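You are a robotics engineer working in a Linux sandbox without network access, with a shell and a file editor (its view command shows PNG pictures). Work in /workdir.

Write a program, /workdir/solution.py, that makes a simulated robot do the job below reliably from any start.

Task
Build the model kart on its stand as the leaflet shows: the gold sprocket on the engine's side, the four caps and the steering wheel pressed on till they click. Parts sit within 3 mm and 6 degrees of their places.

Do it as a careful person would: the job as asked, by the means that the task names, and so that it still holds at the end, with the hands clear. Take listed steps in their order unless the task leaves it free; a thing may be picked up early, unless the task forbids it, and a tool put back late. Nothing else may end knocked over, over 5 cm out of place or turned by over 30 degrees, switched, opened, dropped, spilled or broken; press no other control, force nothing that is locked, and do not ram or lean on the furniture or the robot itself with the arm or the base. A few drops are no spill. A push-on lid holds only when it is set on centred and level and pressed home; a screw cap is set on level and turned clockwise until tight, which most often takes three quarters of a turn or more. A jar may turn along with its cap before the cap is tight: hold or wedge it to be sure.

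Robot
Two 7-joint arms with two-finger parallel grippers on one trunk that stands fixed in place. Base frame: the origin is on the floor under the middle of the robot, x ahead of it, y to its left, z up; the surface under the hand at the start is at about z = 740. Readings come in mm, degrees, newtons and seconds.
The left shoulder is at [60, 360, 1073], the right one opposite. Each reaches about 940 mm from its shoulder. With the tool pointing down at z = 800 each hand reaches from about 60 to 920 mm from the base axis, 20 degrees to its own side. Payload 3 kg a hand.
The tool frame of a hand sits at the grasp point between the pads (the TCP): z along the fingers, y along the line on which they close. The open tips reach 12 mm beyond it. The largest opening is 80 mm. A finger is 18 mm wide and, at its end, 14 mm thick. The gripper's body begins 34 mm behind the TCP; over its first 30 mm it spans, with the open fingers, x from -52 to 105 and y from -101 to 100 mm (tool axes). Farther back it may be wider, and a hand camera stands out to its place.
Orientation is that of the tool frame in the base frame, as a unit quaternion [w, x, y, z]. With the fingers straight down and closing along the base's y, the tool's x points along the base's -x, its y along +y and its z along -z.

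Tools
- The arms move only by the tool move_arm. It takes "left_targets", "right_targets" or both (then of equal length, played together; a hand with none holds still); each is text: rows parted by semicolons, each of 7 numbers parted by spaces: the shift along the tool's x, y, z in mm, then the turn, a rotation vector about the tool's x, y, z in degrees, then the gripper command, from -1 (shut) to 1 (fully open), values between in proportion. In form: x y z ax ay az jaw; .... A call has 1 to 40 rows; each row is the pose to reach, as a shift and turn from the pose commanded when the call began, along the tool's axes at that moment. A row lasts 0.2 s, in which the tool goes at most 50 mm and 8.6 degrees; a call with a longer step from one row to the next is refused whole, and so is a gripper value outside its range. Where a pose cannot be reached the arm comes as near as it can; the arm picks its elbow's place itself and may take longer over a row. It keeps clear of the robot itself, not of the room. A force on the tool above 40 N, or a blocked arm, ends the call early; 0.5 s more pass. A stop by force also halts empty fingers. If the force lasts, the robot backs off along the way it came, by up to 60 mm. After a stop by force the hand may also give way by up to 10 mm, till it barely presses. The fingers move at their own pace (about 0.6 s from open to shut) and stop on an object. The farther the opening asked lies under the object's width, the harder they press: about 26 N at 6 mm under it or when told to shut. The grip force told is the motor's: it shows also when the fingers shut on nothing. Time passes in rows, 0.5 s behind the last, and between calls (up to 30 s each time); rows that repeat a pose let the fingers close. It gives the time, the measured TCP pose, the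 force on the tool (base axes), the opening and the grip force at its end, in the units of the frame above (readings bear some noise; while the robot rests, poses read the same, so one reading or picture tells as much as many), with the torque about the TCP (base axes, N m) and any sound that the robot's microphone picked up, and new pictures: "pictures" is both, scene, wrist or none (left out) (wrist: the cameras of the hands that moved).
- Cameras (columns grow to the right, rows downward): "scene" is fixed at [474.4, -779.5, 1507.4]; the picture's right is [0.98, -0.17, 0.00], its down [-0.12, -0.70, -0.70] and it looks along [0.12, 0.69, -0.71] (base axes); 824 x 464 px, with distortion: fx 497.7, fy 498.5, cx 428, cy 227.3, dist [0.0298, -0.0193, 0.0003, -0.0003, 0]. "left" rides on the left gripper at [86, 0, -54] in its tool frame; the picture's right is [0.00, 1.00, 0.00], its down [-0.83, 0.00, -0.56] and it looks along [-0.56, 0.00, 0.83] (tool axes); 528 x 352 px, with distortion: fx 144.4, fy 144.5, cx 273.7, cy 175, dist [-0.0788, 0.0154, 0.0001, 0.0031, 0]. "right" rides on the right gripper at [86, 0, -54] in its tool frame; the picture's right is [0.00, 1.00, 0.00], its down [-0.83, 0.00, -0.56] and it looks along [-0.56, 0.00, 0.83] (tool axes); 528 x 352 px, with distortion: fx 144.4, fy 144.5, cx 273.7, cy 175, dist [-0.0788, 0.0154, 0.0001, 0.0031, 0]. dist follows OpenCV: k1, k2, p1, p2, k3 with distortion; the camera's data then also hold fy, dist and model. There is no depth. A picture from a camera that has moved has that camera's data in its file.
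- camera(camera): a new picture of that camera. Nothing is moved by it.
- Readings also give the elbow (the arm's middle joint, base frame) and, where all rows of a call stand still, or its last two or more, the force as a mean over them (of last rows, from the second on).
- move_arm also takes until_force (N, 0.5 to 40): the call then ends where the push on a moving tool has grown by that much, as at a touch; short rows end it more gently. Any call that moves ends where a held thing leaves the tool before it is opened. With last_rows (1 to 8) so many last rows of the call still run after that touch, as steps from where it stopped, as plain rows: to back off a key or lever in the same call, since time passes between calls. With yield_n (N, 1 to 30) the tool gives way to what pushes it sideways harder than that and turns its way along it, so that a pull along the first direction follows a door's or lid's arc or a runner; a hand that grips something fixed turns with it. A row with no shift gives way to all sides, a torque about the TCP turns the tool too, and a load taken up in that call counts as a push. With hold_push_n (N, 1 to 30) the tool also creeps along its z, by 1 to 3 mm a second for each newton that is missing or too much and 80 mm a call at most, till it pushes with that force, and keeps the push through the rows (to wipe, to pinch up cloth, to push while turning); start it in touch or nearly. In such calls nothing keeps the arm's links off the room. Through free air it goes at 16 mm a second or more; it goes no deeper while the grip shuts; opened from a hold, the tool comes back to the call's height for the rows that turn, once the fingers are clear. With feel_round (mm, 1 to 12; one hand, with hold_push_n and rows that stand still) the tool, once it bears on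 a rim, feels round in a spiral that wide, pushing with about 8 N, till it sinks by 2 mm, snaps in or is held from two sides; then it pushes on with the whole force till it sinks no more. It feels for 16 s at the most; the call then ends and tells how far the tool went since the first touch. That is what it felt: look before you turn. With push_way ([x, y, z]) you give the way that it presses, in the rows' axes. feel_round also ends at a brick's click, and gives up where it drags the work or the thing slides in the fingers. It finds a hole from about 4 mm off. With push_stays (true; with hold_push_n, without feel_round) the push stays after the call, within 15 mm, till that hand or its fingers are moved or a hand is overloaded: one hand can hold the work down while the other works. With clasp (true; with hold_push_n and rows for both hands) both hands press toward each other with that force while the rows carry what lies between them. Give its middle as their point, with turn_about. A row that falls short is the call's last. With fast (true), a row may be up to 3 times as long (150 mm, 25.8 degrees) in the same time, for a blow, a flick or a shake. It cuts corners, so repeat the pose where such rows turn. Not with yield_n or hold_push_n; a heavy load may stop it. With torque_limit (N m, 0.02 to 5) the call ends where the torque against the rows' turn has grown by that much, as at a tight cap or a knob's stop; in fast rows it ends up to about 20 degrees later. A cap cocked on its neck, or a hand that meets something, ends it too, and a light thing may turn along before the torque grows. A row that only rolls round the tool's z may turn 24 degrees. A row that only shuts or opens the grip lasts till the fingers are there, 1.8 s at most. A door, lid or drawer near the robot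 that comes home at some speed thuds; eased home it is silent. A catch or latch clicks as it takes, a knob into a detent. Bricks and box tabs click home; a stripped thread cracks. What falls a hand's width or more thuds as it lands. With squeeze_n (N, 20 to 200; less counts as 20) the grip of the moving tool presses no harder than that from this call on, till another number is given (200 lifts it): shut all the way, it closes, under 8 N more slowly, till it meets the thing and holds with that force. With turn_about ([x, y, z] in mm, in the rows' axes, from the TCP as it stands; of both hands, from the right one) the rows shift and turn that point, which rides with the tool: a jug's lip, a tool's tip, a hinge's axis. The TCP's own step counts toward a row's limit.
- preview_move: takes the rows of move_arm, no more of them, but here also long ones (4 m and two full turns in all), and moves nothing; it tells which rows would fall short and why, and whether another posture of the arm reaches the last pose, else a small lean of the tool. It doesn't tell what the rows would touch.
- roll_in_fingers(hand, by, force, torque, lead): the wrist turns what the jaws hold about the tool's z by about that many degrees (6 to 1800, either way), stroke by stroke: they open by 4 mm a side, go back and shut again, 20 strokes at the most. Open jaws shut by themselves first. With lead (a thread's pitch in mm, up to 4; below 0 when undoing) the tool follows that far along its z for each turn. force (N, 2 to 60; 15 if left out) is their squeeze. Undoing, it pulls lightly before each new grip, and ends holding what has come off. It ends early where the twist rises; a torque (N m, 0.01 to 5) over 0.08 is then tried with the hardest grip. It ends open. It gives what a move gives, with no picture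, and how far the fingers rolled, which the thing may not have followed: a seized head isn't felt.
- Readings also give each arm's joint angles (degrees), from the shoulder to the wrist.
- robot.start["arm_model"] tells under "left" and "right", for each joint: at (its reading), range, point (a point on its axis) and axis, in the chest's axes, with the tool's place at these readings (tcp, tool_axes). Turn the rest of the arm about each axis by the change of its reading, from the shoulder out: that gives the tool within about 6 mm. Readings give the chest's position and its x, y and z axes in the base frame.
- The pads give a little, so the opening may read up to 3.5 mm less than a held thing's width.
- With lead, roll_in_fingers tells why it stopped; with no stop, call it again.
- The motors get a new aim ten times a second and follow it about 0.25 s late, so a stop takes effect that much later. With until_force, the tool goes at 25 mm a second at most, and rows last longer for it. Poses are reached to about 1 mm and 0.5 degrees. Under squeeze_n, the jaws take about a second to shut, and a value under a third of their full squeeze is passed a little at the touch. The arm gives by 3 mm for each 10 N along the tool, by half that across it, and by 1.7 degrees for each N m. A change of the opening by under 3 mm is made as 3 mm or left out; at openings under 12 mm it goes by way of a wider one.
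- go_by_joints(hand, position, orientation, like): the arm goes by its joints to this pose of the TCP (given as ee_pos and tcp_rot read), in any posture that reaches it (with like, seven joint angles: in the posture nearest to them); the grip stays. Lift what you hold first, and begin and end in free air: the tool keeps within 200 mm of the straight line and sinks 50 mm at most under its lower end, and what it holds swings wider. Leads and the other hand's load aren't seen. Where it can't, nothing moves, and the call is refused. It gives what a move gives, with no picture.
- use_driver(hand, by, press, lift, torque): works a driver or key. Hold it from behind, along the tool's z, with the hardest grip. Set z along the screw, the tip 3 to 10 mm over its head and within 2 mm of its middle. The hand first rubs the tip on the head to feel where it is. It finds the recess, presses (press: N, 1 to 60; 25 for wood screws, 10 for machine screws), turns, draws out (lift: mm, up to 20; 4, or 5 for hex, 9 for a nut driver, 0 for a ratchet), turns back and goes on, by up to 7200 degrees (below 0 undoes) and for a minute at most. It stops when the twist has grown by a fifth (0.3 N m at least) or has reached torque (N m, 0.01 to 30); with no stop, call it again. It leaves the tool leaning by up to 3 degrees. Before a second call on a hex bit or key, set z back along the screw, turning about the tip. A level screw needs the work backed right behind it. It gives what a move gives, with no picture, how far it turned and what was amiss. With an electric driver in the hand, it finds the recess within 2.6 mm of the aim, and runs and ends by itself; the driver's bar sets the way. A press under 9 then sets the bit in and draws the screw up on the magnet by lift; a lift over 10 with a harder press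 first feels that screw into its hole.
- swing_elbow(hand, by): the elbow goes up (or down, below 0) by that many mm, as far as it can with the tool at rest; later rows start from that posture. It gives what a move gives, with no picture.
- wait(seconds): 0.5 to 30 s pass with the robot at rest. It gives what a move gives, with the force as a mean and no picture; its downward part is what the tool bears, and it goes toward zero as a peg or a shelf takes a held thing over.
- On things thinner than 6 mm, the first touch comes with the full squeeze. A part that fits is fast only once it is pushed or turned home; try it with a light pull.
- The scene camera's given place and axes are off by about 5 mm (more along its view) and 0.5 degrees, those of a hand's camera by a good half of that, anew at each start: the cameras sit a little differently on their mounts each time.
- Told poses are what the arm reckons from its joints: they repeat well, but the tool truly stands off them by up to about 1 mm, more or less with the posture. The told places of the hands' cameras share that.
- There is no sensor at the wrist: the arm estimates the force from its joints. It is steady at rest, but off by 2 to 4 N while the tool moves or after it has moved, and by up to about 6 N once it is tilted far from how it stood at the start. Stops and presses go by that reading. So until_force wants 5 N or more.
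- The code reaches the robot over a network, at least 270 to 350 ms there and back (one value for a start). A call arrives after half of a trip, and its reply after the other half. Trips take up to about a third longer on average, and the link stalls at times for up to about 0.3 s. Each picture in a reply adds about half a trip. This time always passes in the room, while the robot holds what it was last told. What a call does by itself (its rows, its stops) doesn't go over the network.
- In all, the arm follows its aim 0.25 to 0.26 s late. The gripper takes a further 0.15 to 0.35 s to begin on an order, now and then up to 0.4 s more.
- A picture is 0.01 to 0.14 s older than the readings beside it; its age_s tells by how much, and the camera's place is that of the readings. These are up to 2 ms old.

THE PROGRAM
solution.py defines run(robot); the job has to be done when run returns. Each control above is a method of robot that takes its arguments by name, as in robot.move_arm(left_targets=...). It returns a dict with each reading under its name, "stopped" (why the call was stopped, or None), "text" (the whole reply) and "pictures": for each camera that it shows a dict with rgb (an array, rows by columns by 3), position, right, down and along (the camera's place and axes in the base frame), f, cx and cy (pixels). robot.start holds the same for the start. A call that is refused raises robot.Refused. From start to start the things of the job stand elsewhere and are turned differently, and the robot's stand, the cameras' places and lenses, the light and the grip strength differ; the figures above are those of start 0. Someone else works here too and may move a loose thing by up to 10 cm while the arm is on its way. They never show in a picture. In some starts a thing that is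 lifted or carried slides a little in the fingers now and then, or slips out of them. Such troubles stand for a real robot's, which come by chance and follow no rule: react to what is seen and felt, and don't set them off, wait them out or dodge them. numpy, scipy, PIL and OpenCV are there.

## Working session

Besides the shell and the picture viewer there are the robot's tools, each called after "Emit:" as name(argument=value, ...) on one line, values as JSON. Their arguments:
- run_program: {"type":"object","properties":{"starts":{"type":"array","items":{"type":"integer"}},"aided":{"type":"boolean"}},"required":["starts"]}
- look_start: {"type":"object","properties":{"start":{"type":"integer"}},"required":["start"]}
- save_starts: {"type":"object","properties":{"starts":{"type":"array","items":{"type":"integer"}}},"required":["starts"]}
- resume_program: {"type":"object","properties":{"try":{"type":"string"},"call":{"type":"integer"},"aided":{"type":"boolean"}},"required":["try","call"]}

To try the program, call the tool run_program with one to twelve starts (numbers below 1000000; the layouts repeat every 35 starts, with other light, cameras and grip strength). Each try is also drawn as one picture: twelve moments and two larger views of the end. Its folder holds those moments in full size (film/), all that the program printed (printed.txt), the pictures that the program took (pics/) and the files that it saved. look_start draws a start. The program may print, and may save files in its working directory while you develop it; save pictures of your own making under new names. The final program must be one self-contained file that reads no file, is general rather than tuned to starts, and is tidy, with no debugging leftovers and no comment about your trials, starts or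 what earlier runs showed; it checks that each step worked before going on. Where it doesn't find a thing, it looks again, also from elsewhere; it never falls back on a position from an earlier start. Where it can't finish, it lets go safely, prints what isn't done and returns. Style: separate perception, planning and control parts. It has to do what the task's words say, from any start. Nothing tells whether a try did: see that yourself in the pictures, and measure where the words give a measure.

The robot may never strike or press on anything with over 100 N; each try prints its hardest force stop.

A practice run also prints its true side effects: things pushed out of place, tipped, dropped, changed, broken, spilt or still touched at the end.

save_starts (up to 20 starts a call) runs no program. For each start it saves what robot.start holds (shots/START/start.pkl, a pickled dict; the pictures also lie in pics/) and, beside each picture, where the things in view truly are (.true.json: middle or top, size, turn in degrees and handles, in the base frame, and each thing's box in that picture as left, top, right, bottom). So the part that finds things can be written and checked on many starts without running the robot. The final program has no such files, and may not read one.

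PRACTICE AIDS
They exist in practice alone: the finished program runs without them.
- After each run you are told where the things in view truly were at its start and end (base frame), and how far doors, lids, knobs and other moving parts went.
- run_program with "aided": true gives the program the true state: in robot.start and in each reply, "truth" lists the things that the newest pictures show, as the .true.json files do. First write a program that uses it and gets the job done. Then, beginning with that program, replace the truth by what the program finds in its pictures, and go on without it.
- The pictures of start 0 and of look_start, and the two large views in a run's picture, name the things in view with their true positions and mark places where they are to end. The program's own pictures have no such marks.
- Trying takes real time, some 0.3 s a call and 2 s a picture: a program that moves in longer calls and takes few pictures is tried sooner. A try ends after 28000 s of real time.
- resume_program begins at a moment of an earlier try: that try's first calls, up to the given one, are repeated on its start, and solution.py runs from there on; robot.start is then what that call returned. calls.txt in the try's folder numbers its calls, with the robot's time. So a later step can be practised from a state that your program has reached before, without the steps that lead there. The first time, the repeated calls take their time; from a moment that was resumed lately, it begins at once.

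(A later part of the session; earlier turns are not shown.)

```bash
cd /workdir && cat src/50_world.py src/40_fit.py
```

```text
# ======================================================================================
# Perception: what lies where
# ======================================================================================

SURE_SCORE, GOOD_SCORE = 0.7, 1.05


def find_leaflet(gallery, ground):
    """The pose of the leaflet behind the board, or None."""
    face = [(0.51 * z, y, z) for z in (8, 25, 45) for y in np.linspace(-203, 203, 9)]
    beside = [(-8, y, 0) for y in np.linspace(-200, 200, 9)] + [(0.51 * z, y, z) for z in (8, 25, 45) for y in (-220, 220)]
    signs = np.r_[np.ones(len(face)) / len(face), -np.ones(len(beside)) / len(beside)]
    best = np.array([*ground.pose[:2, 3] + [BOARD_HALF[1] + 70, 0], 0.0])
    for reach, counts in (((70, 360, 12), (15, 37, 7)), ((10, 20, 4), (9, 9, 9))):
        tried = best + list(itertools.product(*map(np.linspace, -np.array(reach), reach, counts)))
        poses = turns_about(np.outer(tried[:, 2], UP), shifts=np.c_[tried[:, :2], np.full(len(tried), ground.table)])
        points = carry(poses, face + beside).reshape(-1, 3)
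        scores = gallery.votes_at(points, gallery.nearest(points, 3), PAPER).reshape(len(poses), -1) @ signs
        best = tried[np.argmax(scores)]
    return poses[np.argmax(scores)] if scores.max() > 0.3 else None


def place_in_hand(kind, in_hand, view):
    """Two sightings of a held part: about where it was gripped, and the best one if it has slid or pivoted since."""
    tool = view.tool
    pose, pad = tool @ in_hand, carry(tool, PAD_MIDDLE * UP)
    across = unit(np.cross(tool[:3, 1], UP))
    axes = np.c_[across, tool[:3, 1], np.cross(across, tool[:3, 1])]
    moves = np.array(list(itertools.product(range(-12, 13, 2), [0], range(-30, 5, 2), range(-18, 19, 6))), float)
    slid = turns_about(np.outer(moves[:, 3], axes[:, 1]), pad, moves[:, :3] @ axes.T) @ pose
    scores = Gallery([view]).likeness(looks_of(kind), slid, np.zeros((len(slid), 1), int)) - 0.003 * np.abs(moves).sum(1)
    found = [sighting_near(kind, Prior(start, (0.6, 0.3, 1.2, 0.7, 3, 0.7), axes), [view], point=carry(inverse(start), pad))
             for start in (pose, shift(z=-4) @ pose, *distinct(kind, slid, scores, 5, 4, 8))]
    gaps = np.array([gap_between(one.pose, pose, carry(inverse(pose), pad)) for one in found[1:]])
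    far = [one for one, gap in zip(found[1:], gaps) if gap[0] > 3 or gap[1] > 7]
    near = max((one for one in found if one not in far), key=lambda one: one.score + 0.07 * (one is found[0]))
    return near, max([near, *(one for one in far if one.centre[2] < near.centre[2] + 1)], key=lambda one: one.score)


class World:
    """The chassis, the things round it, and the parts that are still loose or already fitted."""

    def __init__(self):
        self.cameras = {}
        self.chassis = self.ground = self.leaflet = None
        self.loose, self.fitted = [], []

    def bodies(self, *without):
        """All that is known to be there, but for some loose parts or the parts at some places."""
        fixed = [(CHASSIS.shape, self.chassis), (HOLDERS, self.ground.pose)]
        fixed += [(LEAFLET.shape, self.leaflet)] if self.leaflet is not None else []
        left_out = set(map(id, without))
        return (fixed + [(kind.shape, self.chassis @ place) for kind, place in self.fitted if id(place) not in left_out]
                + [part.body for part in self.loose if id(part) not in left_out])

    def gallery(self, views, without=None, see_through=False):
        return Gallery(views, [body for body in self.bodies(without) if body[0] not in (HOLDERS, LEAFLET.shape)], see_through)

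    def set_up(self, shots, middle, mounts):
        """Calibrates the cameras and finds the chassis and the leaflet; gives the views, or None."""
        views = {}
        for hand, taken in shots.items():
            self.cameras[hand] = camera = Camera([picture for picture, _ in taken], mounts[hand])
            views[hand] = [View(camera, picture, opening) for picture, opening in taken]
            calibrate(views[hand])
        every = [view for group in views.values() for view in group]
        level = Ground(shift(*middle + DECK_OVER_MAT * UP))
        cells = ground_cells(level, middle[:2], (150, 150), 6)
        found = Search(Gallery(every), level, CHASSIS, upright=True).best(cells)
        if found is None or found.score < SURE_SCORE:
            return None
        for group in views.values():
            calibrate(group, found.pose)
        near = sorted(every, key=lambda view: np.linalg.norm(view.eye - found.centre))[:10]
        self.chassis = Fit(CHASSIS.shape, Prior(found.pose, (2, 2, 2, 1, 1, 1)), near, reaches=(2, 1.5), most=400).pose
        self.ground = Ground(self.chassis)
        self.leaflet = find_leaflet(Gallery(every), self.ground)
        return every

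    def missing(self, kind):
        return sum(other is kind for other, _ in self.open_places()) - sum(part.kind is kind for part in self.loose)

    def take_stock(self, views):
        """Looks all over the table, and then on the kart, for the parts that are not accounted for."""
        gallery = self.gallery(views)
        cells = ground_cells(self.ground, self.ground.pose[:2, 3], (330, 640))
        for kind in SEARCH_ORDER:
            for _ in range(self.missing(kind)):
                found = Search(gallery, self.ground, kind).best(cells)
                if found is not None and found.score > SURE_SCORE:
                    self.loose.append(found)
                    gallery.claim(*found.body)
        for kind in SEARCH_ORDER:
            if self.missing(kind):
                near = sorted(views, key=lambda view: np.linalg.norm(view.eye - self.chassis[:3, 3]))[:10]
                found = self.search_on_top(Sighting(kind, self.chassis, 0), near, 150)
                self.loose += [] if found is None else [found]

    def search(self, part, views, reach):
        """Looks for a loose part round the spot where it was last seen; None if it isn't there."""
        if not views:
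            return None
        centre = part.kind.shape.centre
        flips = turns_about([angle * axis for axis in np.eye(3) for angle in (90, 180, 270)], centre)
        cells = ground_cells(self.ground, part.centre[:2], (reach + 0.5 * part.kind.shape.radius,) * 2, 3.0)
        found = Search(self.gallery(views, part), self.ground, part.kind).best(cells, [part.pose, *(part.pose @ flips)])
        return found if found is not None and found.score > SURE_SCORE else None

    def confirm(self, part, pose, views, last):
        """The part's pose with the help of one more view; None if that shows it no longer there."""
        shape = part.kind.shape
        others = nearby(self.bodies(part), part.centre, shape.radius + 80)
        alone = Fit(shape, Prior(pose, (1, 1, 1, 2, 2, 2)), [last], others)
        flat = abs(pose[2, :3] @ looks_of(part.kind).rests[:, 2, :3].T).max() > 0.9999
        spread = (1, 1, 0.5, 0.2, 0.2, 2) if flat else (1, 1, 1, 2, 2, 2)
        fit = Fit(shape, Prior(pose, spread), [*views, last], others, (2, 1.5), most=300)
        note("confirm", tell(inverse(pose) @ alone.pose), round(alone.agreement, 2), tell(inverse(pose) @ fit.pose), round(fit.agreement, 2), show(Sighting(part.kind, fit.pose, 0)))  #dev
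        return fit.pose if alone.agreement > 0.5 * fit.agreement and gap_between(alone.pose, pose, shape.centre)[0] < 3 else None

    def follow_chassis(self, views, others=()):
        """The chassis as these views show it; if it has moved, so has all that lies on its board."""
        others = [*others, *((kind.shape, self.chassis @ place) for kind, place in self.fitted)]
        fit = Fit(CHASSIS.shape, Prior(self.chassis, (2, 2, 0.8, 0.25, 0.25, 0.6)), views, others, (6, 4, 2.5, 1.5), most=1200)
        note("chassis", tell(inverse(self.chassis) @ fit.pose), round(fit.agreement, 2), round(fit.length))  #dev
        if gap_between(fit.pose, self.chassis)[0] > 2.5 and fit.agreement > 0.4:
            slid = shift(z=self.chassis[2, 3] - fit.pose[2, 3]) @ Ground(fit.pose).pose @ inverse(Ground(self.chassis).pose)
            for part in self.loose:
                if self.ground.beyond_edge(part.centre) < 0:
                    part.pose = slid @ part.pose
            self.chassis = slid @ self.chassis
            self.ground = Ground(self.chassis)
        return fit.pose

    def open_places(self):
        """The kinds and places that are still to be filled, in their order."""
        return [(kind, place) for kind in BUILD_ORDER for place in kind.places
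                if not any(place is taken for _, taken in self.fitted)]

    def search_on_top(self, part, views, reach):
        """Looks for a part that may lie on the kart or on other things."""
        if not views:
            return None
        terrain = Terrain(self.ground, self.bodies(part), part.centre, (reach + 120,) * 2, 2.0, (0,))
        cells = ground_cells(terrain, part.centre[:2], (reach + 0.5 * part.kind.shape.radius,) * 2, 3.0)
        found = Search(self.gallery(views, part, True), terrain, part.kind).best(cells, [part.pose])
        return found if found is not None and found.score > SURE_SCORE else None

    def fallen(self, kind, pose):
        """A guess at how a part lies that fell from a pose."""
        corners = carry(pose, kind.shape.corners)
        return Sighting(kind, shift(z=-self.ground.clearance(corners).min()) @ pose, 0)

    def inspect(self, kind, goal, views, without):
        """How a part sits that was left at its goal: on its pegs, or hanging on top of one or both."""
        others = nearby(self.bodies(without), goal[:3, 3], kind.shape.radius + 80)
        cocked = turns_about(np.vstack([np.eye(3)[:2], -np.eye(3)[:2]]) * 220 / (kind.shape.radius - 5), goal[:3, 3], 4 * UP)
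        starts = [goal, shift(z=kind.depth) @ goal, *(cocked @ goal if kind.shape.radius > 20 else ())]
        sightings = [sighting_near(kind, Prior(start, (0.7, 0.7, 2, 4, 4, 3)), views, others, np.zeros(3)) for start in starts]
        found = max(sightings, key=lambda one: one.score + 0.07 * (one is sightings[0]))
        note("inspect", kind.name, len(views), tell(inverse(goal) @ found.pose), round(found.score, 2), found.is_at(goal), show(found))  #dev
        return found

    def ready_places(self):
        """The open places that wait for no other part."""
        waiting = self.open_places()
        return [(kind, place) for kind, place in waiting if not any(other is kind.sits_on for other, _ in waiting)]

    def removable(self):
        """The kinds and places of the fitted parts that nothing holds down."""
        return [(kind, place) for kind, place in self.fitted
                if not kind.clicks and not any(other.sits_on is kind for other, _ in self.fitted)]

    def take_off(self, place, found):
        """Notes that the part which was fitted at a place is loose again."""
        self.fitted = [(kind, taken) for kind, taken in self.fitted if taken is not place]
        self.loose.append(found)


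# ======================================================================================
# Perception: fitting a shape to the edges in pictures
# ======================================================================================

def first_hit(bodies, eye, rays):
    """Depth and paint of what rays meet first among (shape, pose) bodies."""
    depth, paint = np.full(len(rays), np.inf), np.full(len(rays), -1)
    for shape, pose in bodies:
        new_depth, new_paint = shape.cast(carry(inverse(pose), eye), rays @ pose[:3, :3])
        paint = np.where(new_depth < depth, new_paint, paint)
        depth = np.minimum(depth, new_depth)
    return depth, paint


class Outline:
    """The points at which a body should show an edge in a view; they can be carried along a little."""

    def __init__(self, view, shape, pose, others=(), most=200):
        self.view = view
        rows, points, outward = shape.contours(carry(inverse(pose), view.eye))
        keep = np.flatnonzero(view.camera.holds(view.project(carry(pose, points))))
        stride = len(keep) // most + 1
        keep = keep[::stride]
        edges, points, outward = shape.edges[rows[keep]], points[keep], outward[keep]
        away = np.linalg.norm(carry(pose, points) - view.eye, axis=1)
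        beside = carry(pose, points + outward * (0.7 * away / view.camera.focal[0])[:, None])
        depth, behind = first_hit([(shape, pose), *others], view.eye, unit(beside - view.eye))
        inside = shape.colours[edges[:, 13].astype(int)]
        seen = (depth > away - 1.5) & (behind != inside)
        self.own_points, self.own_outward, self.inside = points[seen], outward[seen], inside[seen]
        points, along = carry(pose, self.own_points), edges[seen, 3:6] @ pose[:3, :3].T
        pixels = view.project(points)
        along = (view.project(points + 0.1 * along) - pixels) / 0.1
        across = (view.project(points + 0.1 * self.own_outward @ pose[:3, :3].T) - pixels) / 0.1
        normals = unit(np.c_[-along[:, 1], along[:, 0]])
        self.normals = normals * np.sign(dot(normals, across))[:, None]
        self.scale = np.maximum(dot(self.normals, across), 1e-3)
        self.length = np.linalg.norm(along, axis=1) * edges[seen, 14] * stride

    def edges(self, points, reach):
        """For each point: how far outward the picture's edge lies (pixels), and how clear it is."""
        steps = np.arange(-reach - 2, reach + 2.01, 0.5)
        strips = sample(self.view.image, self.view.project(points)[:, None] + steps[:, None] * self.normals[:, None])
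        slope = np.linalg.norm(strips[:, 4:-2] - strips[:, 2:-4], axis=2)
        before, here, after = slope[:, :-2], slope[:, 1:-1], slope[:, 2:]
        places = steps[4:-4] + 0.25 * (before - after) / np.minimum(before - 2 * here + after, -1e-6)
        clear = np.where((here >= before) & (here > after), np.clip(here / (here + 12) * 2 - 0.4, 0, 1), 0)
        votes = VOTES[self.inside[:, None], tones_of(strips)]
        drop = np.where(self.inside[:, None] == STEEL, 0.7, np.clip(votes[:, 1:-7] - votes[:, 7:-1], -1, 1))
        clear = clear * np.maximum(0.4 + 0.6 * drop, 0.1)
        best = np.argmax(clear * np.exp(-0.5 * (np.clip(places, -99, 99) / (0.6 * reach)) ** 2), axis=1)
        rows = np.arange(len(best))
        return np.where(clear[rows, best] > 0, places[rows, best], 0), clear[rows, best]

    def measure(self, pose, pivot, reach):
        """Normal equations for a shift of the body and a turn about the pivot; agreeing and whole length."""
        if len(self.own_points) == 0:
            return np.zeros((6, 6)), np.zeros(6), np.zeros(2)
        points, outward = carry(pose, self.own_points), self.own_outward @ pose[:3, :3].T
        offsets, clear = self.edges(points, reach)
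        tolerance = max(0.5, 0.4 * reach)
        weights = clear / (1 + (offsets / tolerance) ** 2) ** 2 * np.minimum(self.length, 8) / 8
        weights *= (self.scale / (0.6 * tolerance)) ** 2
        slopes = np.c_[outward, np.radians(np.cross(points - pivot, outward))]
        agreeing = self.length @ (clear * np.exp(-0.5 * (offsets / 0.7) ** 2))
        return (slopes.T @ (slopes * weights[:, None]), slopes.T @ (weights * offsets / self.scale),
                np.array([agreeing, self.length.sum()]))


class Prior:
    """What is known of a pose beforehand: its spread in mm and degrees along and about given axes."""

    def __init__(self, pose, spread, axes=np.eye(3)):
        self.pose = pose
        both = np.kron(np.eye(2), axes)
        self.firmness = both @ np.diag(1 / np.array(spread, float) ** 2) @ both.T

    def pull(self, pose, point):
        miss = np.r_[carry(self.pose, point) - carry(pose, point), rotvec(self.pose @ inverse(pose))]
        return self.firmness @ miss


class Fit:
    """The pose at which a shape's outline lies on the edges in some views, and how well it does."""

    def __init__(self, shape, prior, views, others=(), reaches=(3, 2, 1.5), point=None, start=None, most=200):
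        point = shape.centre if point is None else point
        pose = prior.pose if start is None else start
        for reach in reaches:
            outlines = [Outline(view, shape, pose, [*view.fingers, *others], most) for view in views]
            for _ in range(3):
                pivot = carry(pose, point)
                firmness, pull, lengths = map(sum, zip(*(outline.measure(pose, pivot, reach) for outline in outlines)))
                step = np.linalg.solve(firmness + prior.firmness, pull + prior.pull(pose, point))
                pose = nudged(pose, 1.2 * step, pivot)
        self.pose, self.firmness = pose, firmness
        self.length, self.agreement = lengths[1], lengths[0] / (lengths[1] + 10)


def calibrate(views, chassis_pose=None):
    """Corrects a camera's mount by the fingers in its views and, once that is known, by the chassis."""
    camera = views[0].camera
    still = copy.copy(views[0])
    still.image = np.mean([view.image for view in views], axis=0)
    if chassis_pose is None:
        camera.offset[:3] = rough_offset(still)
    firmness = np.diag(1 / np.array([4, 4, 4, 0.35, 0.35, 0.35, 5, 5, 5, 5, 5, 5]) ** 2)
    for reach in (2.5, 2.5, 2, 2, 1.5, 1.5, 1.5):
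        matrix, vector = firmness.copy(), -firmness @ np.r_[camera.offset, np.zeros(6)]
        terms = [(still, *finger) for finger in still.fingers]
        terms += [(view, CHASSIS.shape, chassis_pose) for view in views
                  if chassis_pose is not None and np.linalg.norm(view.eye - chassis_pose[:3, 3]) < 330]
        for view, shape, pose in terms:
            view.remount()
            outline = Outline(view, shape, pose, () if shape is FINGER else view.fingers, 300)
            own_matrix, own_vector, _ = outline.measure(pose, view.eye, reach)
            link = np.c_[-np.kron(np.eye(2), view.pose[:3, :3]), np.eye(6)]
            link[:3, 9:] = np.radians(np.cross(np.eye(3), view.eye - pose[:3, 3])).T
            link[:, 6:] *= shape is not FINGER
            weight = 2.0 if shape is FINGER else 0.15
            matrix += weight * link.T @ own_matrix @ link
            vector += weight * link.T @ own_vector
        step = 1.2 * np.linalg.solve(matrix, vector)
        camera.offset = camera.offset + step[:6]
        if chassis_pose is not None:
            chassis_pose = nudged(chassis_pose, step[6:], chassis_pose[:3, 3])
    for view in views:
        view.remount()


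def rough_offset(view):
    """The shift of a camera off its told place that puts the fingers' outlines on the strongest edges."""
    outlines = [(Outline(view, shape, pose), pose) for shape, pose in view.fingers]
    local = np.vstack([carry(inverse(view.told) @ pose, outline.own_points) for outline, pose in outlines])
    normals = np.vstack([outline.normals for outline, _ in outlines])
    shifts = np.array(list(itertools.product(np.arange(-15, 15.1, 1.5), repeat=3)))
    pixels = view.camera.project(local - shifts[:, None])
    steps = np.linalg.norm(sample(view.image, pixels + 1.2 * normals) - sample(view.image, pixels - 1.2 * normals), axis=2)
    return shifts[np.argmax(np.minimum(steps, 60).mean(1))]
```

```bash
cd /workdir && cat src/88_handler.py src/90_builder.py
```

```text
# ======================================================================================
# Control: handling one part
# ======================================================================================

FEELING_REACH, FEELING_FORCE = 4, 8
LOWEST_SEAT, HIGHEST_SEAT, WIDEST_MISS, SLIDE_SCORE = -4.0, 5.0, 6.5, 0.2
HELD_PRESSES, TIP_PRESSES = (20, 25, 30), (30,)


class Handler:
    """Takes, carries and leaves one part at a time.

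    While it holds one, hand and kind tell which; gripped is its pose in the hand as taken, in_hand as last seen.
    """

    def __init__(self, scout):
        self.scout, self.pilot, self.arms, self.world = scout, scout.pilot, scout.arms, scout.world
        self.hand = self.kind = self.gripped = self.in_hand = None
        self.slides = 0

    @property
    def pose(self):
        """Where the held part is."""
        return self.arms.pose(self.hand) @ self.in_hand

    @property
    def hold(self):
        return Hold(self.kind, self.in_hand, self.arms.opening(self.hand))

    @property
    def load(self):
        return np.zeros((0, 3)) if self.hand is None else carry(self.in_hand, probes_of(self.kind.shape, 8.0))

    def _above(self, tool, opening, least=25.0):
        """The pose above a tool pose that is clear of everything."""
        probes = np.vstack([hand_probes(opening), self.load])
        lift = self.pilot.planner().room.lift(carry(tool, probes)) + HEADROOM * (self.hand is not None)
        return shift(z=max(least, lift)) @ tool

    def _tool_for(self, pose, height=0.0):
        """The tool pose that holds the part at some height above a pose."""
        return shift(z=height) @ pose @ inverse(self.in_hand)

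    def _bring_over(self, stop):
        return self.pilot.go(self.hand, self._above(self._tool_for(stop.pose), stop.opening), self.load)

    def _look_at_hold(self, refine=True):
        """Checks that the part hasn't slid in the fingers; gives the view."""
        view = self.scout.view(self.hand)
        near, best = place_in_hand(self.kind, self.in_hand, view)
        slid = best.score > near.score + SLIDE_SCORE * (1 + self.slides / 2)
        note("in hand", tell(inverse(view.tool) @ near.pose @ inverse(self.in_hand)), round(near.score, 2), show(near), *(("SLID" if slid else "other", round(best.score, 2), show(best)) if best.score > near.score + 0.1 else ()))  #dev
        if slid or refine:
            self.in_hand = inverse(view.tool) @ (best if slid else near).pose
        if slid:
            self.slides += 1
            raise Slip
        return view

    def _let_go(self, opening):
        """Opens the hand and draws it up; tells which hand that was."""
        hand, self.hand = self.hand, None
        self.arms.set_opening(hand, opening)
        self.arms.glide(hand, shift(z=25) @ self.arms.pose(hand), step=7)
        return hand

    def pick(self, part, plan, views):
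        """Takes the part and lifts it; tells whether that worked."""
        arms, stop, hand = self.arms, plan.pick, plan.pick.hand
        arms.asked[hand] = stop.opening
        above = self._above(stop.tool, stop.opening)
        if not self.pilot.go(hand, above):
            return False
        pose = self.world.confirm(part, stop.pose, views, self.scout.view(hand))
        if pose is None:
            return False
        tool = pose @ inverse(stop.pose) @ stop.tool
        reached = arms.creep(hand, tool)
        if reached and not arms.is_at(hand, tool, 0.9):
            arms.creep(hand, tool)
        note("reach", reached, tell(inverse(tool) @ arms.pose(hand)))  #dev
        if reached and arms.grip(hand, plan.width):
            note("grip", arms.opening(hand), plan.width)  #dev
            self.world.loose.remove(part)
            self.hand, self.kind = hand, part.kind
            self.gripped = self.in_hand = part.kind.as_gripped(inverse(arms.pose(hand)) @ pose, arms.opening(hand))
            self.gripped[1, 3] += (inverse(tool) @ pose - inverse(arms.pose(hand)) @ pose)[1, 3]
            if arms.creep(hand, shift(z=16) @ tool, force=2 * TOUCH):
                arms.glide(hand, self._above(tool, stop.opening, 40), rest=1)
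                self._look_at_hold()
                return True
            self.world.loose.append(part)
            self.hand = None
        note("pick failed", arms.opening(hand), plan.width)  #dev
        arms.set_opening(hand, stop.opening)
        arms.glide(hand, above, step=10)
        return False

    def stop_for(self, stop):
        """The planned stop, or a new one if the part doesn't sit in the hand as planned; None if there is none."""
        distance, angle = gap_between(self._tool_for(stop.pose), stop.tool)
        if distance < 3 and angle < 6:
            return stop
        note("replanning", distance, angle)  #dev
        return self.pilot.planner().release(self.hand, self.hold, stop.pose)

    def set_down(self, stop):
        """Leaves the part on the mat."""
        if self._bring_over(stop):
            self.arms.creep(self.hand, self._tool_for(stop.pose, 4))
            self.arms.creep(self.hand, self._tool_for(stop.pose, -2), step=1)
            self.world.loose.append(self.world.fallen(self.kind, self.pose))
            self._let_go(stop.opening)

    def _lay_aside(self):
        """Leaves the part on any free spot, upright if that can be."""
        for stop in self.pilot.planner().ways_down(self.hand, self.hold):
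            self.set_down(stop)
            if self.hand is None:
                return
        raise Trouble(f"there is no place to put the {self.kind.name} down")

    def hand_over(self, plan):
        """Passes the part to the other hand in the air."""
        arms, giver, taker = self.arms, plan.put, plan.onward.pick
        if not self.pilot.go(giver.hand, self._tool_for(giver.pose), self.load):
            return
        self._look_at_hold()
        tool = self.pose @ inverse(taker.pose) @ taker.tool
        arms.asked[taker.hand] = taker.opening
        leaving = taker
        try:
            if (self.pilot.go(taker.hand, tool @ shift(z=-60), alone=False) and arms.creep(taker.hand, tool)
                    and arms.grip(taker.hand, plan.onward.width)):
                self.hand, self.in_hand, leaving = taker.hand, inverse(tool) @ self.pose, giver
        finally:
            note("hand over", leaving is giver, arms.opening(taker.hand), plan.onward.width, tell(inverse(tool) @ arms.pose(taker.hand)))  #dev
            arms.set_opening(leaving.hand, leaving.opening)
            arms.glide(leaving.hand, arms.pose(leaving.hand) @ shift(z=-70), step=14)
            self.pilot.park(leaving.hand)
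        self._look_at_hold()

    def insert(self, stop):
        """Puts the part on its pegs and lets go; tells whether it is home. If it won't go on, it stays in the hand."""
        arms, kind, clicks = self.arms, self.kind, self.arms.clicks
        goal = self._put_on(inverse(self.world.chassis) @ stop.pose) if self._bring_over(stop) else None
        if goal is None:
            return False
        if kind.clicks:
            with contextlib.suppress(Slip):
                self._press(self.hand, HELD_PRESSES, clicks)
        hand, left = self._let_go(stop.opening), Sighting(kind, goal, 0)
        self.world.loose.append(left)
        self.slides = 0
        if kind.clicks:
            if arms.clicks == clicks:
                self._press_with_tips(hand, kind, goal, clicks)
            found = None if arms.clicks > clicks else left
        else:
            found = self.scout.doubt(kind, goal, [self.scout.view(hand)], left)
        self.world.loose.remove(left)
        self.world.loose += [] if found is None else [found]
        return found is None

    def _put_on(self, spot):
        """Brings the part down onto a spot of the chassis; gives its pose there, or None if it won't go on."""
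        self._look_at_hold(refine=False)
        for _ in range(2):
            goal = self._aim(spot)
            if goal is None or self._lower(goal):
                return goal
        return None

    def _aim(self, spot):
        """Holds the part just over its pegs; gives its goal as it shows from there, or None if something is in the way."""
        goal, height = self.world.chassis @ spot, self.kind.depth + 4
        for _ in range(3):
            self.arms.creep(self.hand, self._tool_for(goal, height), force=1.5 * TOUCH)
            hindered = (self.pose - goal)[2, 3] > height + 3
            view = self._look_at_hold()
            if hindered:
                note("hindered", tell(inverse(goal) @ self.pose))  #dev
                return None
            goal = self.world.follow_chassis([view], [(self.kind.shape, self.pose)]) @ spot
            note("aim", tell(inverse(goal) @ self.pose))  #dev
            if np.linalg.norm((self.pose - goal)[:2, 3]) < 2.5:
                break
        tool = self.arms.pose(self.hand)
        reckoned, seen = (tool @ self.gripped - self.world.chassis @ spot)[2, 3], (self.pose - goal)[2, 3]
        self.in_hand = inverse(tool) @ shift(z=(reckoned - seen) / 2) @ self.pose
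        return goal

    def _lower(self, goal):
        """Brings the part down, feeling for the pegs if it comes to rest on them; lifts it again unless it went on."""
        arms, hand, depth = self.arms, self.hand, self.kind.depth
        ready, seated = self._tool_for(goal, depth + 2), min(depth / 2, HIGHEST_SEAT)
        if arms.creep(hand, ready) and not arms.is_at(hand, ready, 0.8):
            arms.creep(hand, ready)
        before, (aside, height) = np.inf, self._sink(ready, goal)
        while seated < height < min(depth + 3, before - 1.5) and aside < WIDEST_MISS:
            arms.push_down(hand, FEELING_FORCE, 3, feel_round=FEELING_REACH)
            before, (aside, height) = height, self._sink(arms.pose(hand), goal)
        if LOWEST_SEAT < height < seated and aside < WIDEST_MISS:
            return True
        arms.creep(hand, shift(z=max(depth + 4 - height, 3)) @ arms.pose(hand), force=2 * TOUCH)
        return False

    def _sink(self, tool, goal):
        """Goes down from a tool pose till the part bears on something; gives how far it is beside and above its goal."""
        self.arms.creep(self.hand, shift(z=LOWEST_SEAT - 2 - (tool @ self.in_hand - goal)[2, 3]) @ tool, step=1)
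        miss = (self.pose - goal)[:3, 3]
        note("down", np.round(miss @ self.world.chassis[:3, :3], 1))  #dev
        return np.linalg.norm(miss[:2]), miss[2]

    def _press(self, hand, forces, clicks):
        """Pushes down ever harder till there is a new click, and eases off."""
        for force in forces:
            if self.arms.clicks == clicks:
                self.arms.push_down(hand, force, 12)
        self.arms.push_down(hand, 4, 5)

    def _press_with_tips(self, hand, kind, goal, clicks):
        arms = self.arms
        tool = tips_on([*goal[:2, 3], tops(kind.shape, goal, goal[None, :2, 3])[0]], arms.pose(hand))
        arms.glide(hand, shift(z=20) @ arms.pose(hand), step=10)
        arms.set_opening(hand, 0)
        arms.creep(hand, shift(z=12) @ tool)
        arms.creep(hand, shift(z=-4) @ tool, step=1)
        if (arms.pose(hand) - tool)[2, 3] < HIGHEST_SEAT + 1:
            self._press(hand, TIP_PRESSES, clicks)
        arms.glide(hand, shift(z=30) @ tool, step=7)

    def empty_hand(self):
        """Puts down what is still in the fingers, or notes where it fell."""
        while self.hand is not None:
            with contextlib.suppress(Slip):
                tool, opening = self.arms.pose(self.hand), self.arms.opening(self.hand)
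                if opening > 2:
                    self.arms.creep(self.hand, self._above(tool, opening, 5), force=2 * TOUCH)
                    self._lay_aside()
                else:
                    note("fell", show(Sighting(self.kind, self.pose, 0)))  #dev
                    self.world.loose.append(self.world.fallen(self.kind, self.pose))
                    self._let_go(0)


# ======================================================================================
# Control: building
# ======================================================================================

ATTEMPTS, ROUNDS = 12, 3


class Outcome(enum.Enum):
    """How an attempt ends."""
    FITTED = "the part is at its place"
    MOVED = "things may lie otherwise now"
    REFUSED = "the part wouldn't go on"
    STUCK = "there is nothing to be tried"


class Builder:
    """Fits the parts in the leaflet's order; one that won't go is tried again after the others."""

    def __init__(self, robot):
        self.world, self.arms = World(), Arms(robot)
        self.pilot = Pilot(self.arms, self.world)
        self.scout = Scout(self.pilot)
        self.handler = Handler(self.scout)

    def build(self):
        self.scout.first_survey()
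        for _ in range(ROUNDS):
            visits = collections.Counter()
            while jobs := [(kind, place) for kind, place in self.world.ready_places() if visits[id(place)] < 2]:
                kind, place = jobs[0]
                visits[id(place)] += 1 if self.fit(kind, place) else 2
            if self.scout.check_kart() and not self.world.open_places():
                return

    def fit(self, kind, place):
        """Works at one place; tells whether it is filled, or has to wait for a part that has come off."""
        shunned = []
        for _ in range(ATTEMPTS):
            outcome = Outcome.MOVED
            with contextlib.suppress(Slip):
                outcome = self.attempt(kind, place, shunned)
            self.handler.empty_hand()
            if outcome is Outcome.FITTED:
                self.world.fitted.append((kind, place))
                checkpoint(self)  #dev
                return True
            if outcome is Outcome.STUCK:
                return False
            if outcome is Outcome.REFUSED and not self.scout.check_kart():
                return True
        return False

    def choose(self, kind, place):
        """The loose part of this kind that is easiest to bring to the place and a carry for that, as far as there are any."""
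        for offset in ((0, 0, 0), (-60, 55, 0), None):
            parts = [part for part in self.world.loose if part.kind is kind]
            if parts:
                plans = [(part, self.pilot.planner(part).direct(part.pose, self.world.chassis @ place)) for part in parts]
                return min(plans, key=lambda pair: np.inf if pair[1] is None else pair[1].cost)
            if offset is not None:
                self.scout.survey(offset)
        return None, None

    def attempt(self, kind, place, shunned):
        """Looks at a part for the place and makes its next carry."""
        part, guess = self.choose(kind, place)
        if part is None:
            return Outcome.STUCK
        if self.make_way(part, self.world.chassis @ place):
            return Outcome.MOVED
        views, goal = self.scout.examine(part, guess and guess.pick), self.world.chassis @ place
        if views is None:
            return Outcome.MOVED
        if part.is_at(goal) and not kind.clicks:
            self.world.loose.remove(part)
            return Outcome.FITTED
        plan = self.pilot.planner(part, shunned=shunned).next_carry(goal)
        note("plan", part.kind.name, plan and (plan.pick.hand, plan.final, plan.onward is not None, round(plan.cost, 1), plan.width, plan.pick.opening, plan.put.opening, tell(plan.pick.tool), tell(inverse(plan.put.pose) @ plan.put.tool)))  #dev
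        if plan is None:
            return Outcome.MOVED if self.make_room(part, goal) else Outcome.STUCK
        if not self.handler.pick(part, plan, views):
            shunned.append(plan.pick.tool)
        elif plan.onward is not None:
            self.handler.hand_over(plan)
        elif (stop := self.handler.stop_for(plan.put)) is not None:
            if plan.final:
                shunned.append(stop.tool)
                return Outcome.FITTED if self.handler.insert(stop) else Outcome.REFUSED
            self.handler.set_down(stop)
        return Outcome.MOVED

    def make_room(self, part, goal):
        """Takes up a part that hems this one in or lies at its goal; tells whether it did."""
        world = self.world
        seated = {Sighting(kind, world.chassis @ place, 0): place for kind, place in world.removable()}
        near = neighbours(part, part.pose, [*world.loose, *seated])
        near += [other for other in neighbours(part, goal, world.loose) if other not in near]

        def hopeless(*gone):
            bodies = world.bodies(part, *(seated.get(other, other) for other in gone))
            return self.pilot.planner(part, bodies=bodies).next_carry(goal) is None

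        for other in sorted(near, key=hopeless) if near and not hopeless(*near) else ():
            note("make room", other.kind.name)  #dev
            if other in seated:
                world.take_off(seated[other], other)
            if self.take_up(other):
                return True
        return False

    def withdraw(self):
        """Puts down what is still held and takes the hands away."""
        with contextlib.suppress(Trouble):
            self.handler.empty_hand()
        for hand in list(self.pilot.out):
            with contextlib.suppress(Slip):
                self.pilot.park(hand)

    def make_way(self, part, goal):
        """Takes up a part that would be hemmed in once this one is at its goal; tells whether it did."""
        world, places = self.world, dict(self.world.open_places())
        for other in neighbours(part, goal, world.loose):
            planner = self.pilot.planner(other, bodies=[*world.bodies(part, other), (part.kind.shape, goal)])
            plan = planner.direct(other.pose, world.chassis @ places[other.kind])
            note("make way?", other.kind.name, plan and round(plan.cost, 1))  #dev
            if (plan is None or plan.cost > EASY_COST) and self.take_up(other):
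                return True
        return False

    def take_up(self, part):
        """Picks a part up so that it can be laid aside; tells whether that worked."""
        views = self.scout.examine(part)
        plan = None if views is None else self.pilot.planner(part).out_of_the_way()
        return plan is not None and self.handler.pick(part, plan, views)


def run(robot):
    builder = Builder(robot)
    try:
        builder.build()
    except (Trouble, robot.Refused) as trouble:
        print("Stopped:", trouble)
    builder.withdraw()
    left = [kind.name for kind, _ in builder.world.open_places()]
    print("Not fitted: " + ", ".join(left) if left else "The kart is built.")
```

```bash
cd /workdir && cat src/25_parts.py src/68_sights.py; cat rv.py errs.py
```

```text
class Kind:
    """A kind of part: its shape, its places on the chassis and the turns that leave it the same.

    holds: for each axis along which the jaws may close, the spots for the pads' middle (None: anywhere).
    makeshifts: further grips, as (tool pose, width), that only serve to move the part.
    depth: how far above its place it begins to go on. sits_on: the kind that has to be there before it.
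    raised: how high its holder lifts it. lean: the turn about y from which it is best taken.
    flats: the turns about that leaning axis which bring flat sides between the pads.
    lookalike: a turn that leaves it looking nearly the same. holes: the mouths that tell it from its lookalike.
    filling: further pieces for the fingers to keep out of. plain: the score that it has at least where it sits.
    """

    def __init__(self, name, pieces, places, symmetries=(), holds=None, makeshifts=(), clicks=False, depth=7.3,
                 sits_on=None, raised=0.0, lean=0.0, flats=(0,), lookalike=None, holes=(), filling=(), plain=0.35):
        self.name, self.pieces, self.places = name, pieces, places
        self.symmetries = np.array([np.eye(4), *symmetries])
        self.holds, self.makeshifts = holds or dict.fromkeys("xyz"), makeshifts
        self.clicks, self.depth, self.sits_on = clicks, depth, sits_on
        self.raised, self.lean, self.flats, self.filling = raised, lean, flats, filling
        self.lookalike, self.holes, self.plain = lookalike, holes, plain

    def shape(self):
        shape = Shape(self.pieces)
        shape.solid = Shape([*self.pieces, *self.filling]) if self.filling else shape
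        return shape

    def nearest_twin(self, pose, other):
        """Among the poses that look like this one, the one that is turned least from the other."""
        twins = pose @ self.symmetries
        return twins[np.argmax(np.einsum("nij,ij->n", twins[:, :3, :3], other[:3, :3]))]

    def gap(self, pose, other):
        return gap_between(self.nearest_twin(pose, other), other, self.shape.centre)

    def long_way(self):
        """The axis of a part that is too long to be gripped by its ends and has a foot; else None."""
        size = self.shape.high - self.shape.low
        return np.eye(3)[np.argmax(size)] if size.max() > 80 and len(self.symmetries) <= 2 else None

    def as_gripped(self, in_hand, opening):
        """The part's pose in a hand, or its lookalike if the opening of the fingers speaks for that."""
        poses = [in_hand] if self.lookalike is None or self.holes else [in_hand, in_hand @ self.lookalike]
        widths = [np.ptp(carry(pose, self.shape.corners)[:, 1]) for pose in poses]
        return poses[np.argmin(np.abs(np.array(widths) - opening - 0.6))]


def all_round(frames, spots, width):
    """Grips from all sides that close along the y axis of each frame, with the pads' middle at each spot."""
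    return [(laid @ shift(*spot) @ turn(y=lean) @ shift(z=-PAD_MIDDLE), width)
            for laid in frames for spot in spots for lean in range(0, 360, 10)]


PAD_MIDDLE, HALF_TURN = 3.4, [turn(z=180)]
AXLE = Kind("rear axle", rear_axle(), [shift(-81, 0, 13)], [turn(y=angle) for angle in range(3, 360, 3)],
            depth=12.5, holds={"x": [(0, 0, 0)]}, makeshifts=[(shift(0, y, 17.5) @ turn(y=180), 28.4) for y in (-80.3, 80.3)])
AXLE_CAP = Kind("axle cap", axle_cap(), [shift(-81, 46, 17.2), shift(-81, -46, 17.2)], HALF_TURN,
                clicks=True, sits_on=AXLE)
WHEEL = Kind("front wheel", front_wheel(), [shift(80, 48, 3.9), shift(80, -48, 3.9) @ turn(z=180)],
             [shift(z=14) @ turn(y=180)], depth=21, plain=0.7,
             lookalike=shift(z=7) @ turn(y=90) @ shift(z=-7), holes=[shift(z=14), turn(y=180)],
             holds={"x": [(0, 0, z) for z in (2, 5, 7, 9, 12)] + [(0, 24.3, 7)], "y": None, "z": [(0, 0, 7), (0, 24.3, 7)]})
KINGPIN_CAP = Kind("kingpin cap", kingpin_cap(), [shift(80, 48, 18), shift(80, -48, 18)],
                   [turn(z=angle) for angle in range(3, 360, 3)], clicks=True, sits_on=WHEEL,
                   holds={"x": [(0, 0, z) for z in (0, 3, 6, 9, 10.5, 12)], "z": [(x, 0, 6) for x in (0, 3, 6)]},
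                   makeshifts=all_round([np.eye(4)], [(x, 0, z) for x in (3.5, 6.5) for z in (0, 5, 10)] + [(0, 0, -3)], 15.0))
SEAT = Kind("seat", seat(), [shift(-31, 0)], filling=seat_sides(), plain=0.7,
            makeshifts=[(shift(-33.5, y, 55.8) @ turn(y=-12.7) @ shift(z=-depth) @ turn(x=lean + 180) @ turn(z=90), 5.0)
                        for y in (-10, -5, 0, 5, 10) for depth in (-1, 1, 3) for lean in range(-70, 71, 7)])
RADIATOR = Kind("radiator", radiator(), [shift(-34, 41)], HALF_TURN)
ENGINE = Kind("engine", engine(), [shift(-40, -40)])
TANK = Kind("fuel tank", fuel_tank(), [shift(53, 0)], HALF_TURN, lookalike=turn(z=90))
SILENCER = Kind("silencer", silencer(), [shift(-110, 0)], HALF_TURN,
                holds={"x": [(0, y, z) for y in (-21, 0, 21) for z in (23.7, 28.5)], "y": None, "z": None})
COLUMN = Kind("steering column", steering_column(), [shift(20, 0)], plain=0.62)
STEERING_WHEEL = Kind("steering wheel", steering_wheel(), [shift(16, 0, 45.5)], clicks=True, sits_on=COLUMN,
                      raised=10, holds={"y": [(-2.5, 0, 17.2)]}, lean=-27.8, flats=(-12, 12),
                      makeshifts=all_round([STEERING_FACE @ turn(z=angle) for angle in range(0, 180, 15)], [(0, 0, 0)], 42.3)
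                      + all_round([np.eye(4), turn(z=90)], [(0, 0, z) for z in (-3, 0, 3)], 11.8))
NOSE = Kind("nose cone", nose_cone(), [shift(119, 0)], plain=0.7)
PANEL = Kind("number panel", number_panel(), [shift(88, 0)])
BUMPER = Kind("rear bumper", rear_bumper(), [shift(-134, 0)], HALF_TURN, plain=0.7)
POD = Kind("side pod", side_pod(), [shift(-3, 70), shift(-3, -70) @ turn(z=180)], plain=0.7)
BUILD_ORDER = [AXLE, AXLE_CAP, WHEEL, KINGPIN_CAP, SEAT, RADIATOR, ENGINE, TANK, SILENCER,
               COLUMN, STEERING_WHEEL, NOSE, PANEL, BUMPER, POD]
SEARCH_ORDER = [AXLE, BUMPER, NOSE, POD, PANEL, SEAT, ENGINE, TANK, WHEEL, STEERING_WHEEL,
                COLUMN, SILENCER, RADIATOR, KINGPIN_CAP, AXLE_CAP]

CHASSIS = Kind("chassis", chassis() + stand(), [])
LEAFLET = Kind("leaflet", leaflet(), [])
HOLDERS, FINGER, PALM = Shape(holders() + pedals()), Shape(finger()), Shape(palm(), skin_step=5)
BOARD_MIDDLE, BOARD_HALF = np.array([4.0, 0.0]), np.array([420.0, 165.0])
DECK_OVER_MAT, MAT_OVER_TABLE, TABLE_GUESS = 17.0, 10.0, 740.0


def fingers(tool, opening):
    """Both fingers as (shape, pose) bodies."""
    return [(FINGER, tool @ turn(z=angle) @ shift(y=opening / 2)) for angle in (0, 180)]


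class Ground:
    """The table with the kit's board on it."""

    def __init__(self, chassis_pose):
        yaw = np.degrees(np.arctan2(chassis_pose[1, 0], chassis_pose[0, 0]))
        self.pose = shift(*chassis_pose[:3, 3]) @ turn(z=yaw)
        self.mat = chassis_pose[2, 3] - DECK_OVER_MAT
        self.table = self.mat - MAT_OVER_TABLE

    def beyond_edge(self, points):
        """How far points lie outside the board's rim (below zero: inside it)."""
        local = (points[..., :2] - self.pose[:2, 3]) @ self.pose[:2, :2]
        return np.max(np.abs(local - BOARD_MIDDLE) - BOARD_HALF, axis=-1)

    def height(self, points):
        return np.where(self.beyond_edge(points) < 0, self.mat, self.table)

    def clearance(self, points):
        """Distance of points from the ground (below zero: sunk into it)."""
        return np.minimum(points[..., 2] - self.table, np.maximum(points[..., 2] - self.mat, self.beyond_edge(points)))


# ======================================================================================
# Planning: where to look from
# ======================================================================================

SURVEY_HEIGHT, FREE_HEIGHT = 940.0, 1020.0


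def parking(hand):
    return shift(430, 500 * SIDE[hand], 1050) @ DOWN


def in_free_air(kinematics, tool):
    """The tool pose, brought high over the table and somewhat nearer to the shoulder."""
    outward = (tool[:3, 3] - kinematics.shoulder) * [1, 1, 0]
    return shift(*unit(outward) * min(0, 600 - np.linalg.norm(outward))) @ shift(z=FREE_HEIGHT - tool[2, 3]) @ tool


def leaning_out(kinematics, point, yaw, lean):
    """The hand pointing down, turned by the yaw and leaning with its tips away from the shoulder."""
    outward = unit((point - kinematics.shoulder) * [1, 1, 0])
    return turn(*lean * np.cross(outward, UP)) @ turn(z=yaw) @ DOWN


def survey_tools(kinematics, hand, middle):
    """Tool poses for pictures of one hand's half of the table, from the near side and from the far side."""
    columns = [y for y in middle[1] + np.linspace(-450, 450, 8) if y * SIDE[hand] > 0]
    tools = []
    for row, (ahead, facing) in enumerate(((-175, 0), (-35, 0), (95, 0), (150, 180))):
        for y in sorted(columns, key=abs, reverse=row % 2 == 0):
            spot = np.array([middle[0] + ahead, y, SURVEY_HEIGHT])
            outward = unit((spot - kinematics.shoulder) * [1, 1, 0])
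            ways = np.array(list(itertools.product((0, 45, -45, 90, -90), (0, 15, 30), (-80, -40, 0, 40, 80, 120, 160))))
            tried = np.array([leaning_out(kinematics, spot, facing + yaw, lean) for yaw, lean, _ in ways])
            tried[:, :3, 3] = spot - np.outer(ways[:, 2], outward) - tried[:, :3, :3] @ CAMERA_IN_TOOL[:3, 3]
            tried[:, 2, 3] = np.maximum(tried[:, 2, 3], SURVEY_HEIGHT - 50)
            costs = np.abs(ways) @ [1 / 90, 1 / 30, 1 / 60] + 2 * kinematics.solve(tried)[1]
            if np.isfinite(costs).any():
                tools.append(tried[np.argmin(costs)])
    return tools


def close_tools(planner, point, liked=None, unlike=None, away=70.0):
    """A hand and two poses from which it sees a point from either side.

    liked: a stop to stay near. unlike: a pose whose side of the point is to be avoided.
    """
    probes, best = hand_probes(FULL_OPENING)[::3], (np.inf, None, [])
    for hand in HANDS:
        ways = np.array(list(itertools.product(range(0, 360, 30), (0, 15, 30))))
        axes = np.array([shift(*point) @ leaning_out(planner.kinematics[hand], point, *way) for way in ways])
        costs = ways[:, 1] / 30 + (liked is not None and liked.hand != hand) * 2.0
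        if liked is not None:
            costs += np.linalg.norm(rotvec(axes @ inverse(liked.tool)), axis=1) / 90
        if unlike is not None:
            costs += 2.5 * axes[:, :3, 0] @ unlike[:3, 0]
        pairs = []
        for side in (-1, 1):
            tools = axes @ shift(-35, side * 0.85 * away, -away)
            lifts = np.array([max(0, planner.room.lift(carry(tool, probes))) for tool in tools])
            tools[:, 2, 3] += lifts
            costs = costs + lifts / 60 + planner.effort(hand, tools)
            pairs.append(tools)
        if costs.min() < best[0]:
            best = (costs.min(), hand, [tools[np.argmin(costs)] for tools in pairs])
    return best[1:]


from sv import *
import json,re
def world_at(run,n):
    ns=[int(re.findall(r'state(\d+)',f)[0]) for f in glob.glob('runs/%s/state*.pkl'%run)]
    d=pickle.load(open('runs/%s/state%d.pkl'%(run,max(k for k in ns if k<=n)),'rb')); W=World(); restore(W,d); W.d=d; return W
def view_at(run,W,n,opening=None):
    k=re.findall(r'#(\d+) pic',open('runs/%s/log.txt'%run).read()).index(str(n)); f=[g for g in sorted(glob.glob('runs/%s/pics/*.json'%run),key=lambda g:int(g.split('/')[-1].split('_')[0])) if '/000_' not in g][k]; c=json.load(open(f)); c['rgb']=cv2.imread(f[:-4]+'png')[...,::-1].copy(); h=f.split('_')[-1][:-5]
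    if opening is None:
        L=open('runs/%s/log.txt'%run).read(); L=L[:L.index('#%d pic'%n)]; opening=float(re.findall(r'#\d+ t\d+ \w+ %s .* w([\d.]+) '%h[0],L)[-1])
    return View(W.cameras[h],c,opening)
def save(ims,name,cols=4):
    while len(ims)%cols: ims.append(np.zeros_like(ims[0]))
    cv2.imwrite('v/'+name,np.vstack([np.hstack(ims[i:i+cols]) for i in range(0,len(ims),cols)]))
def pics_of(run):
    L=open('runs/%s/log.txt'%run).read(); ns=[int(n) for n in re.findall(r'#(\d+) pic',L)]
    fs=[g for g in sorted(glob.glob('runs/%s/pics/*.json'%run),key=lambda g:int(g.split('/')[-1].split('_')[0])) if '/000_' not in g]
    return dict(zip(ns,fs)),L
def survey_views(run):
    P,L=pics_of(run); n=int(re.findall(r'checkpoint (\d+)',L)[0]); W=world_at(run,n)
    return W,[view_at(run,W,k,80.0) for k in P if k<=n]
import re,glob,sys,numpy as np,pickle
from kart import *
for d in sorted(sum((glob.glob('runs/%s*'%a) for a in sys.argv[1:]),[])):
    E={'l':[],'r':[]}; h=None
    for l in open(d+'/log.txt'):
        m=re.match(r'   #\d+ pic (.)',l)
        if m: h=m[1]
        m=re.match(r'examine (?!axle cap|kingpin).*TRUE.*?\[([-0-9. ]+)\]',l)
        if m: E[h].append(list(map(float,m[1].split())))
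    n=min(int(re.findall(r'state(\d+)',f)[0]) for f in glob.glob(d+'/state*.pkl')); D=pickle.load(open(d+'/state%d.pkl'%n,'rb'))
    print(d[5:].replace('start',''),*('%s mean %s sd %s'%(h,np.median(e,0).round(1),np.std(e,0).round(1)) for h,e in E.items()))
```

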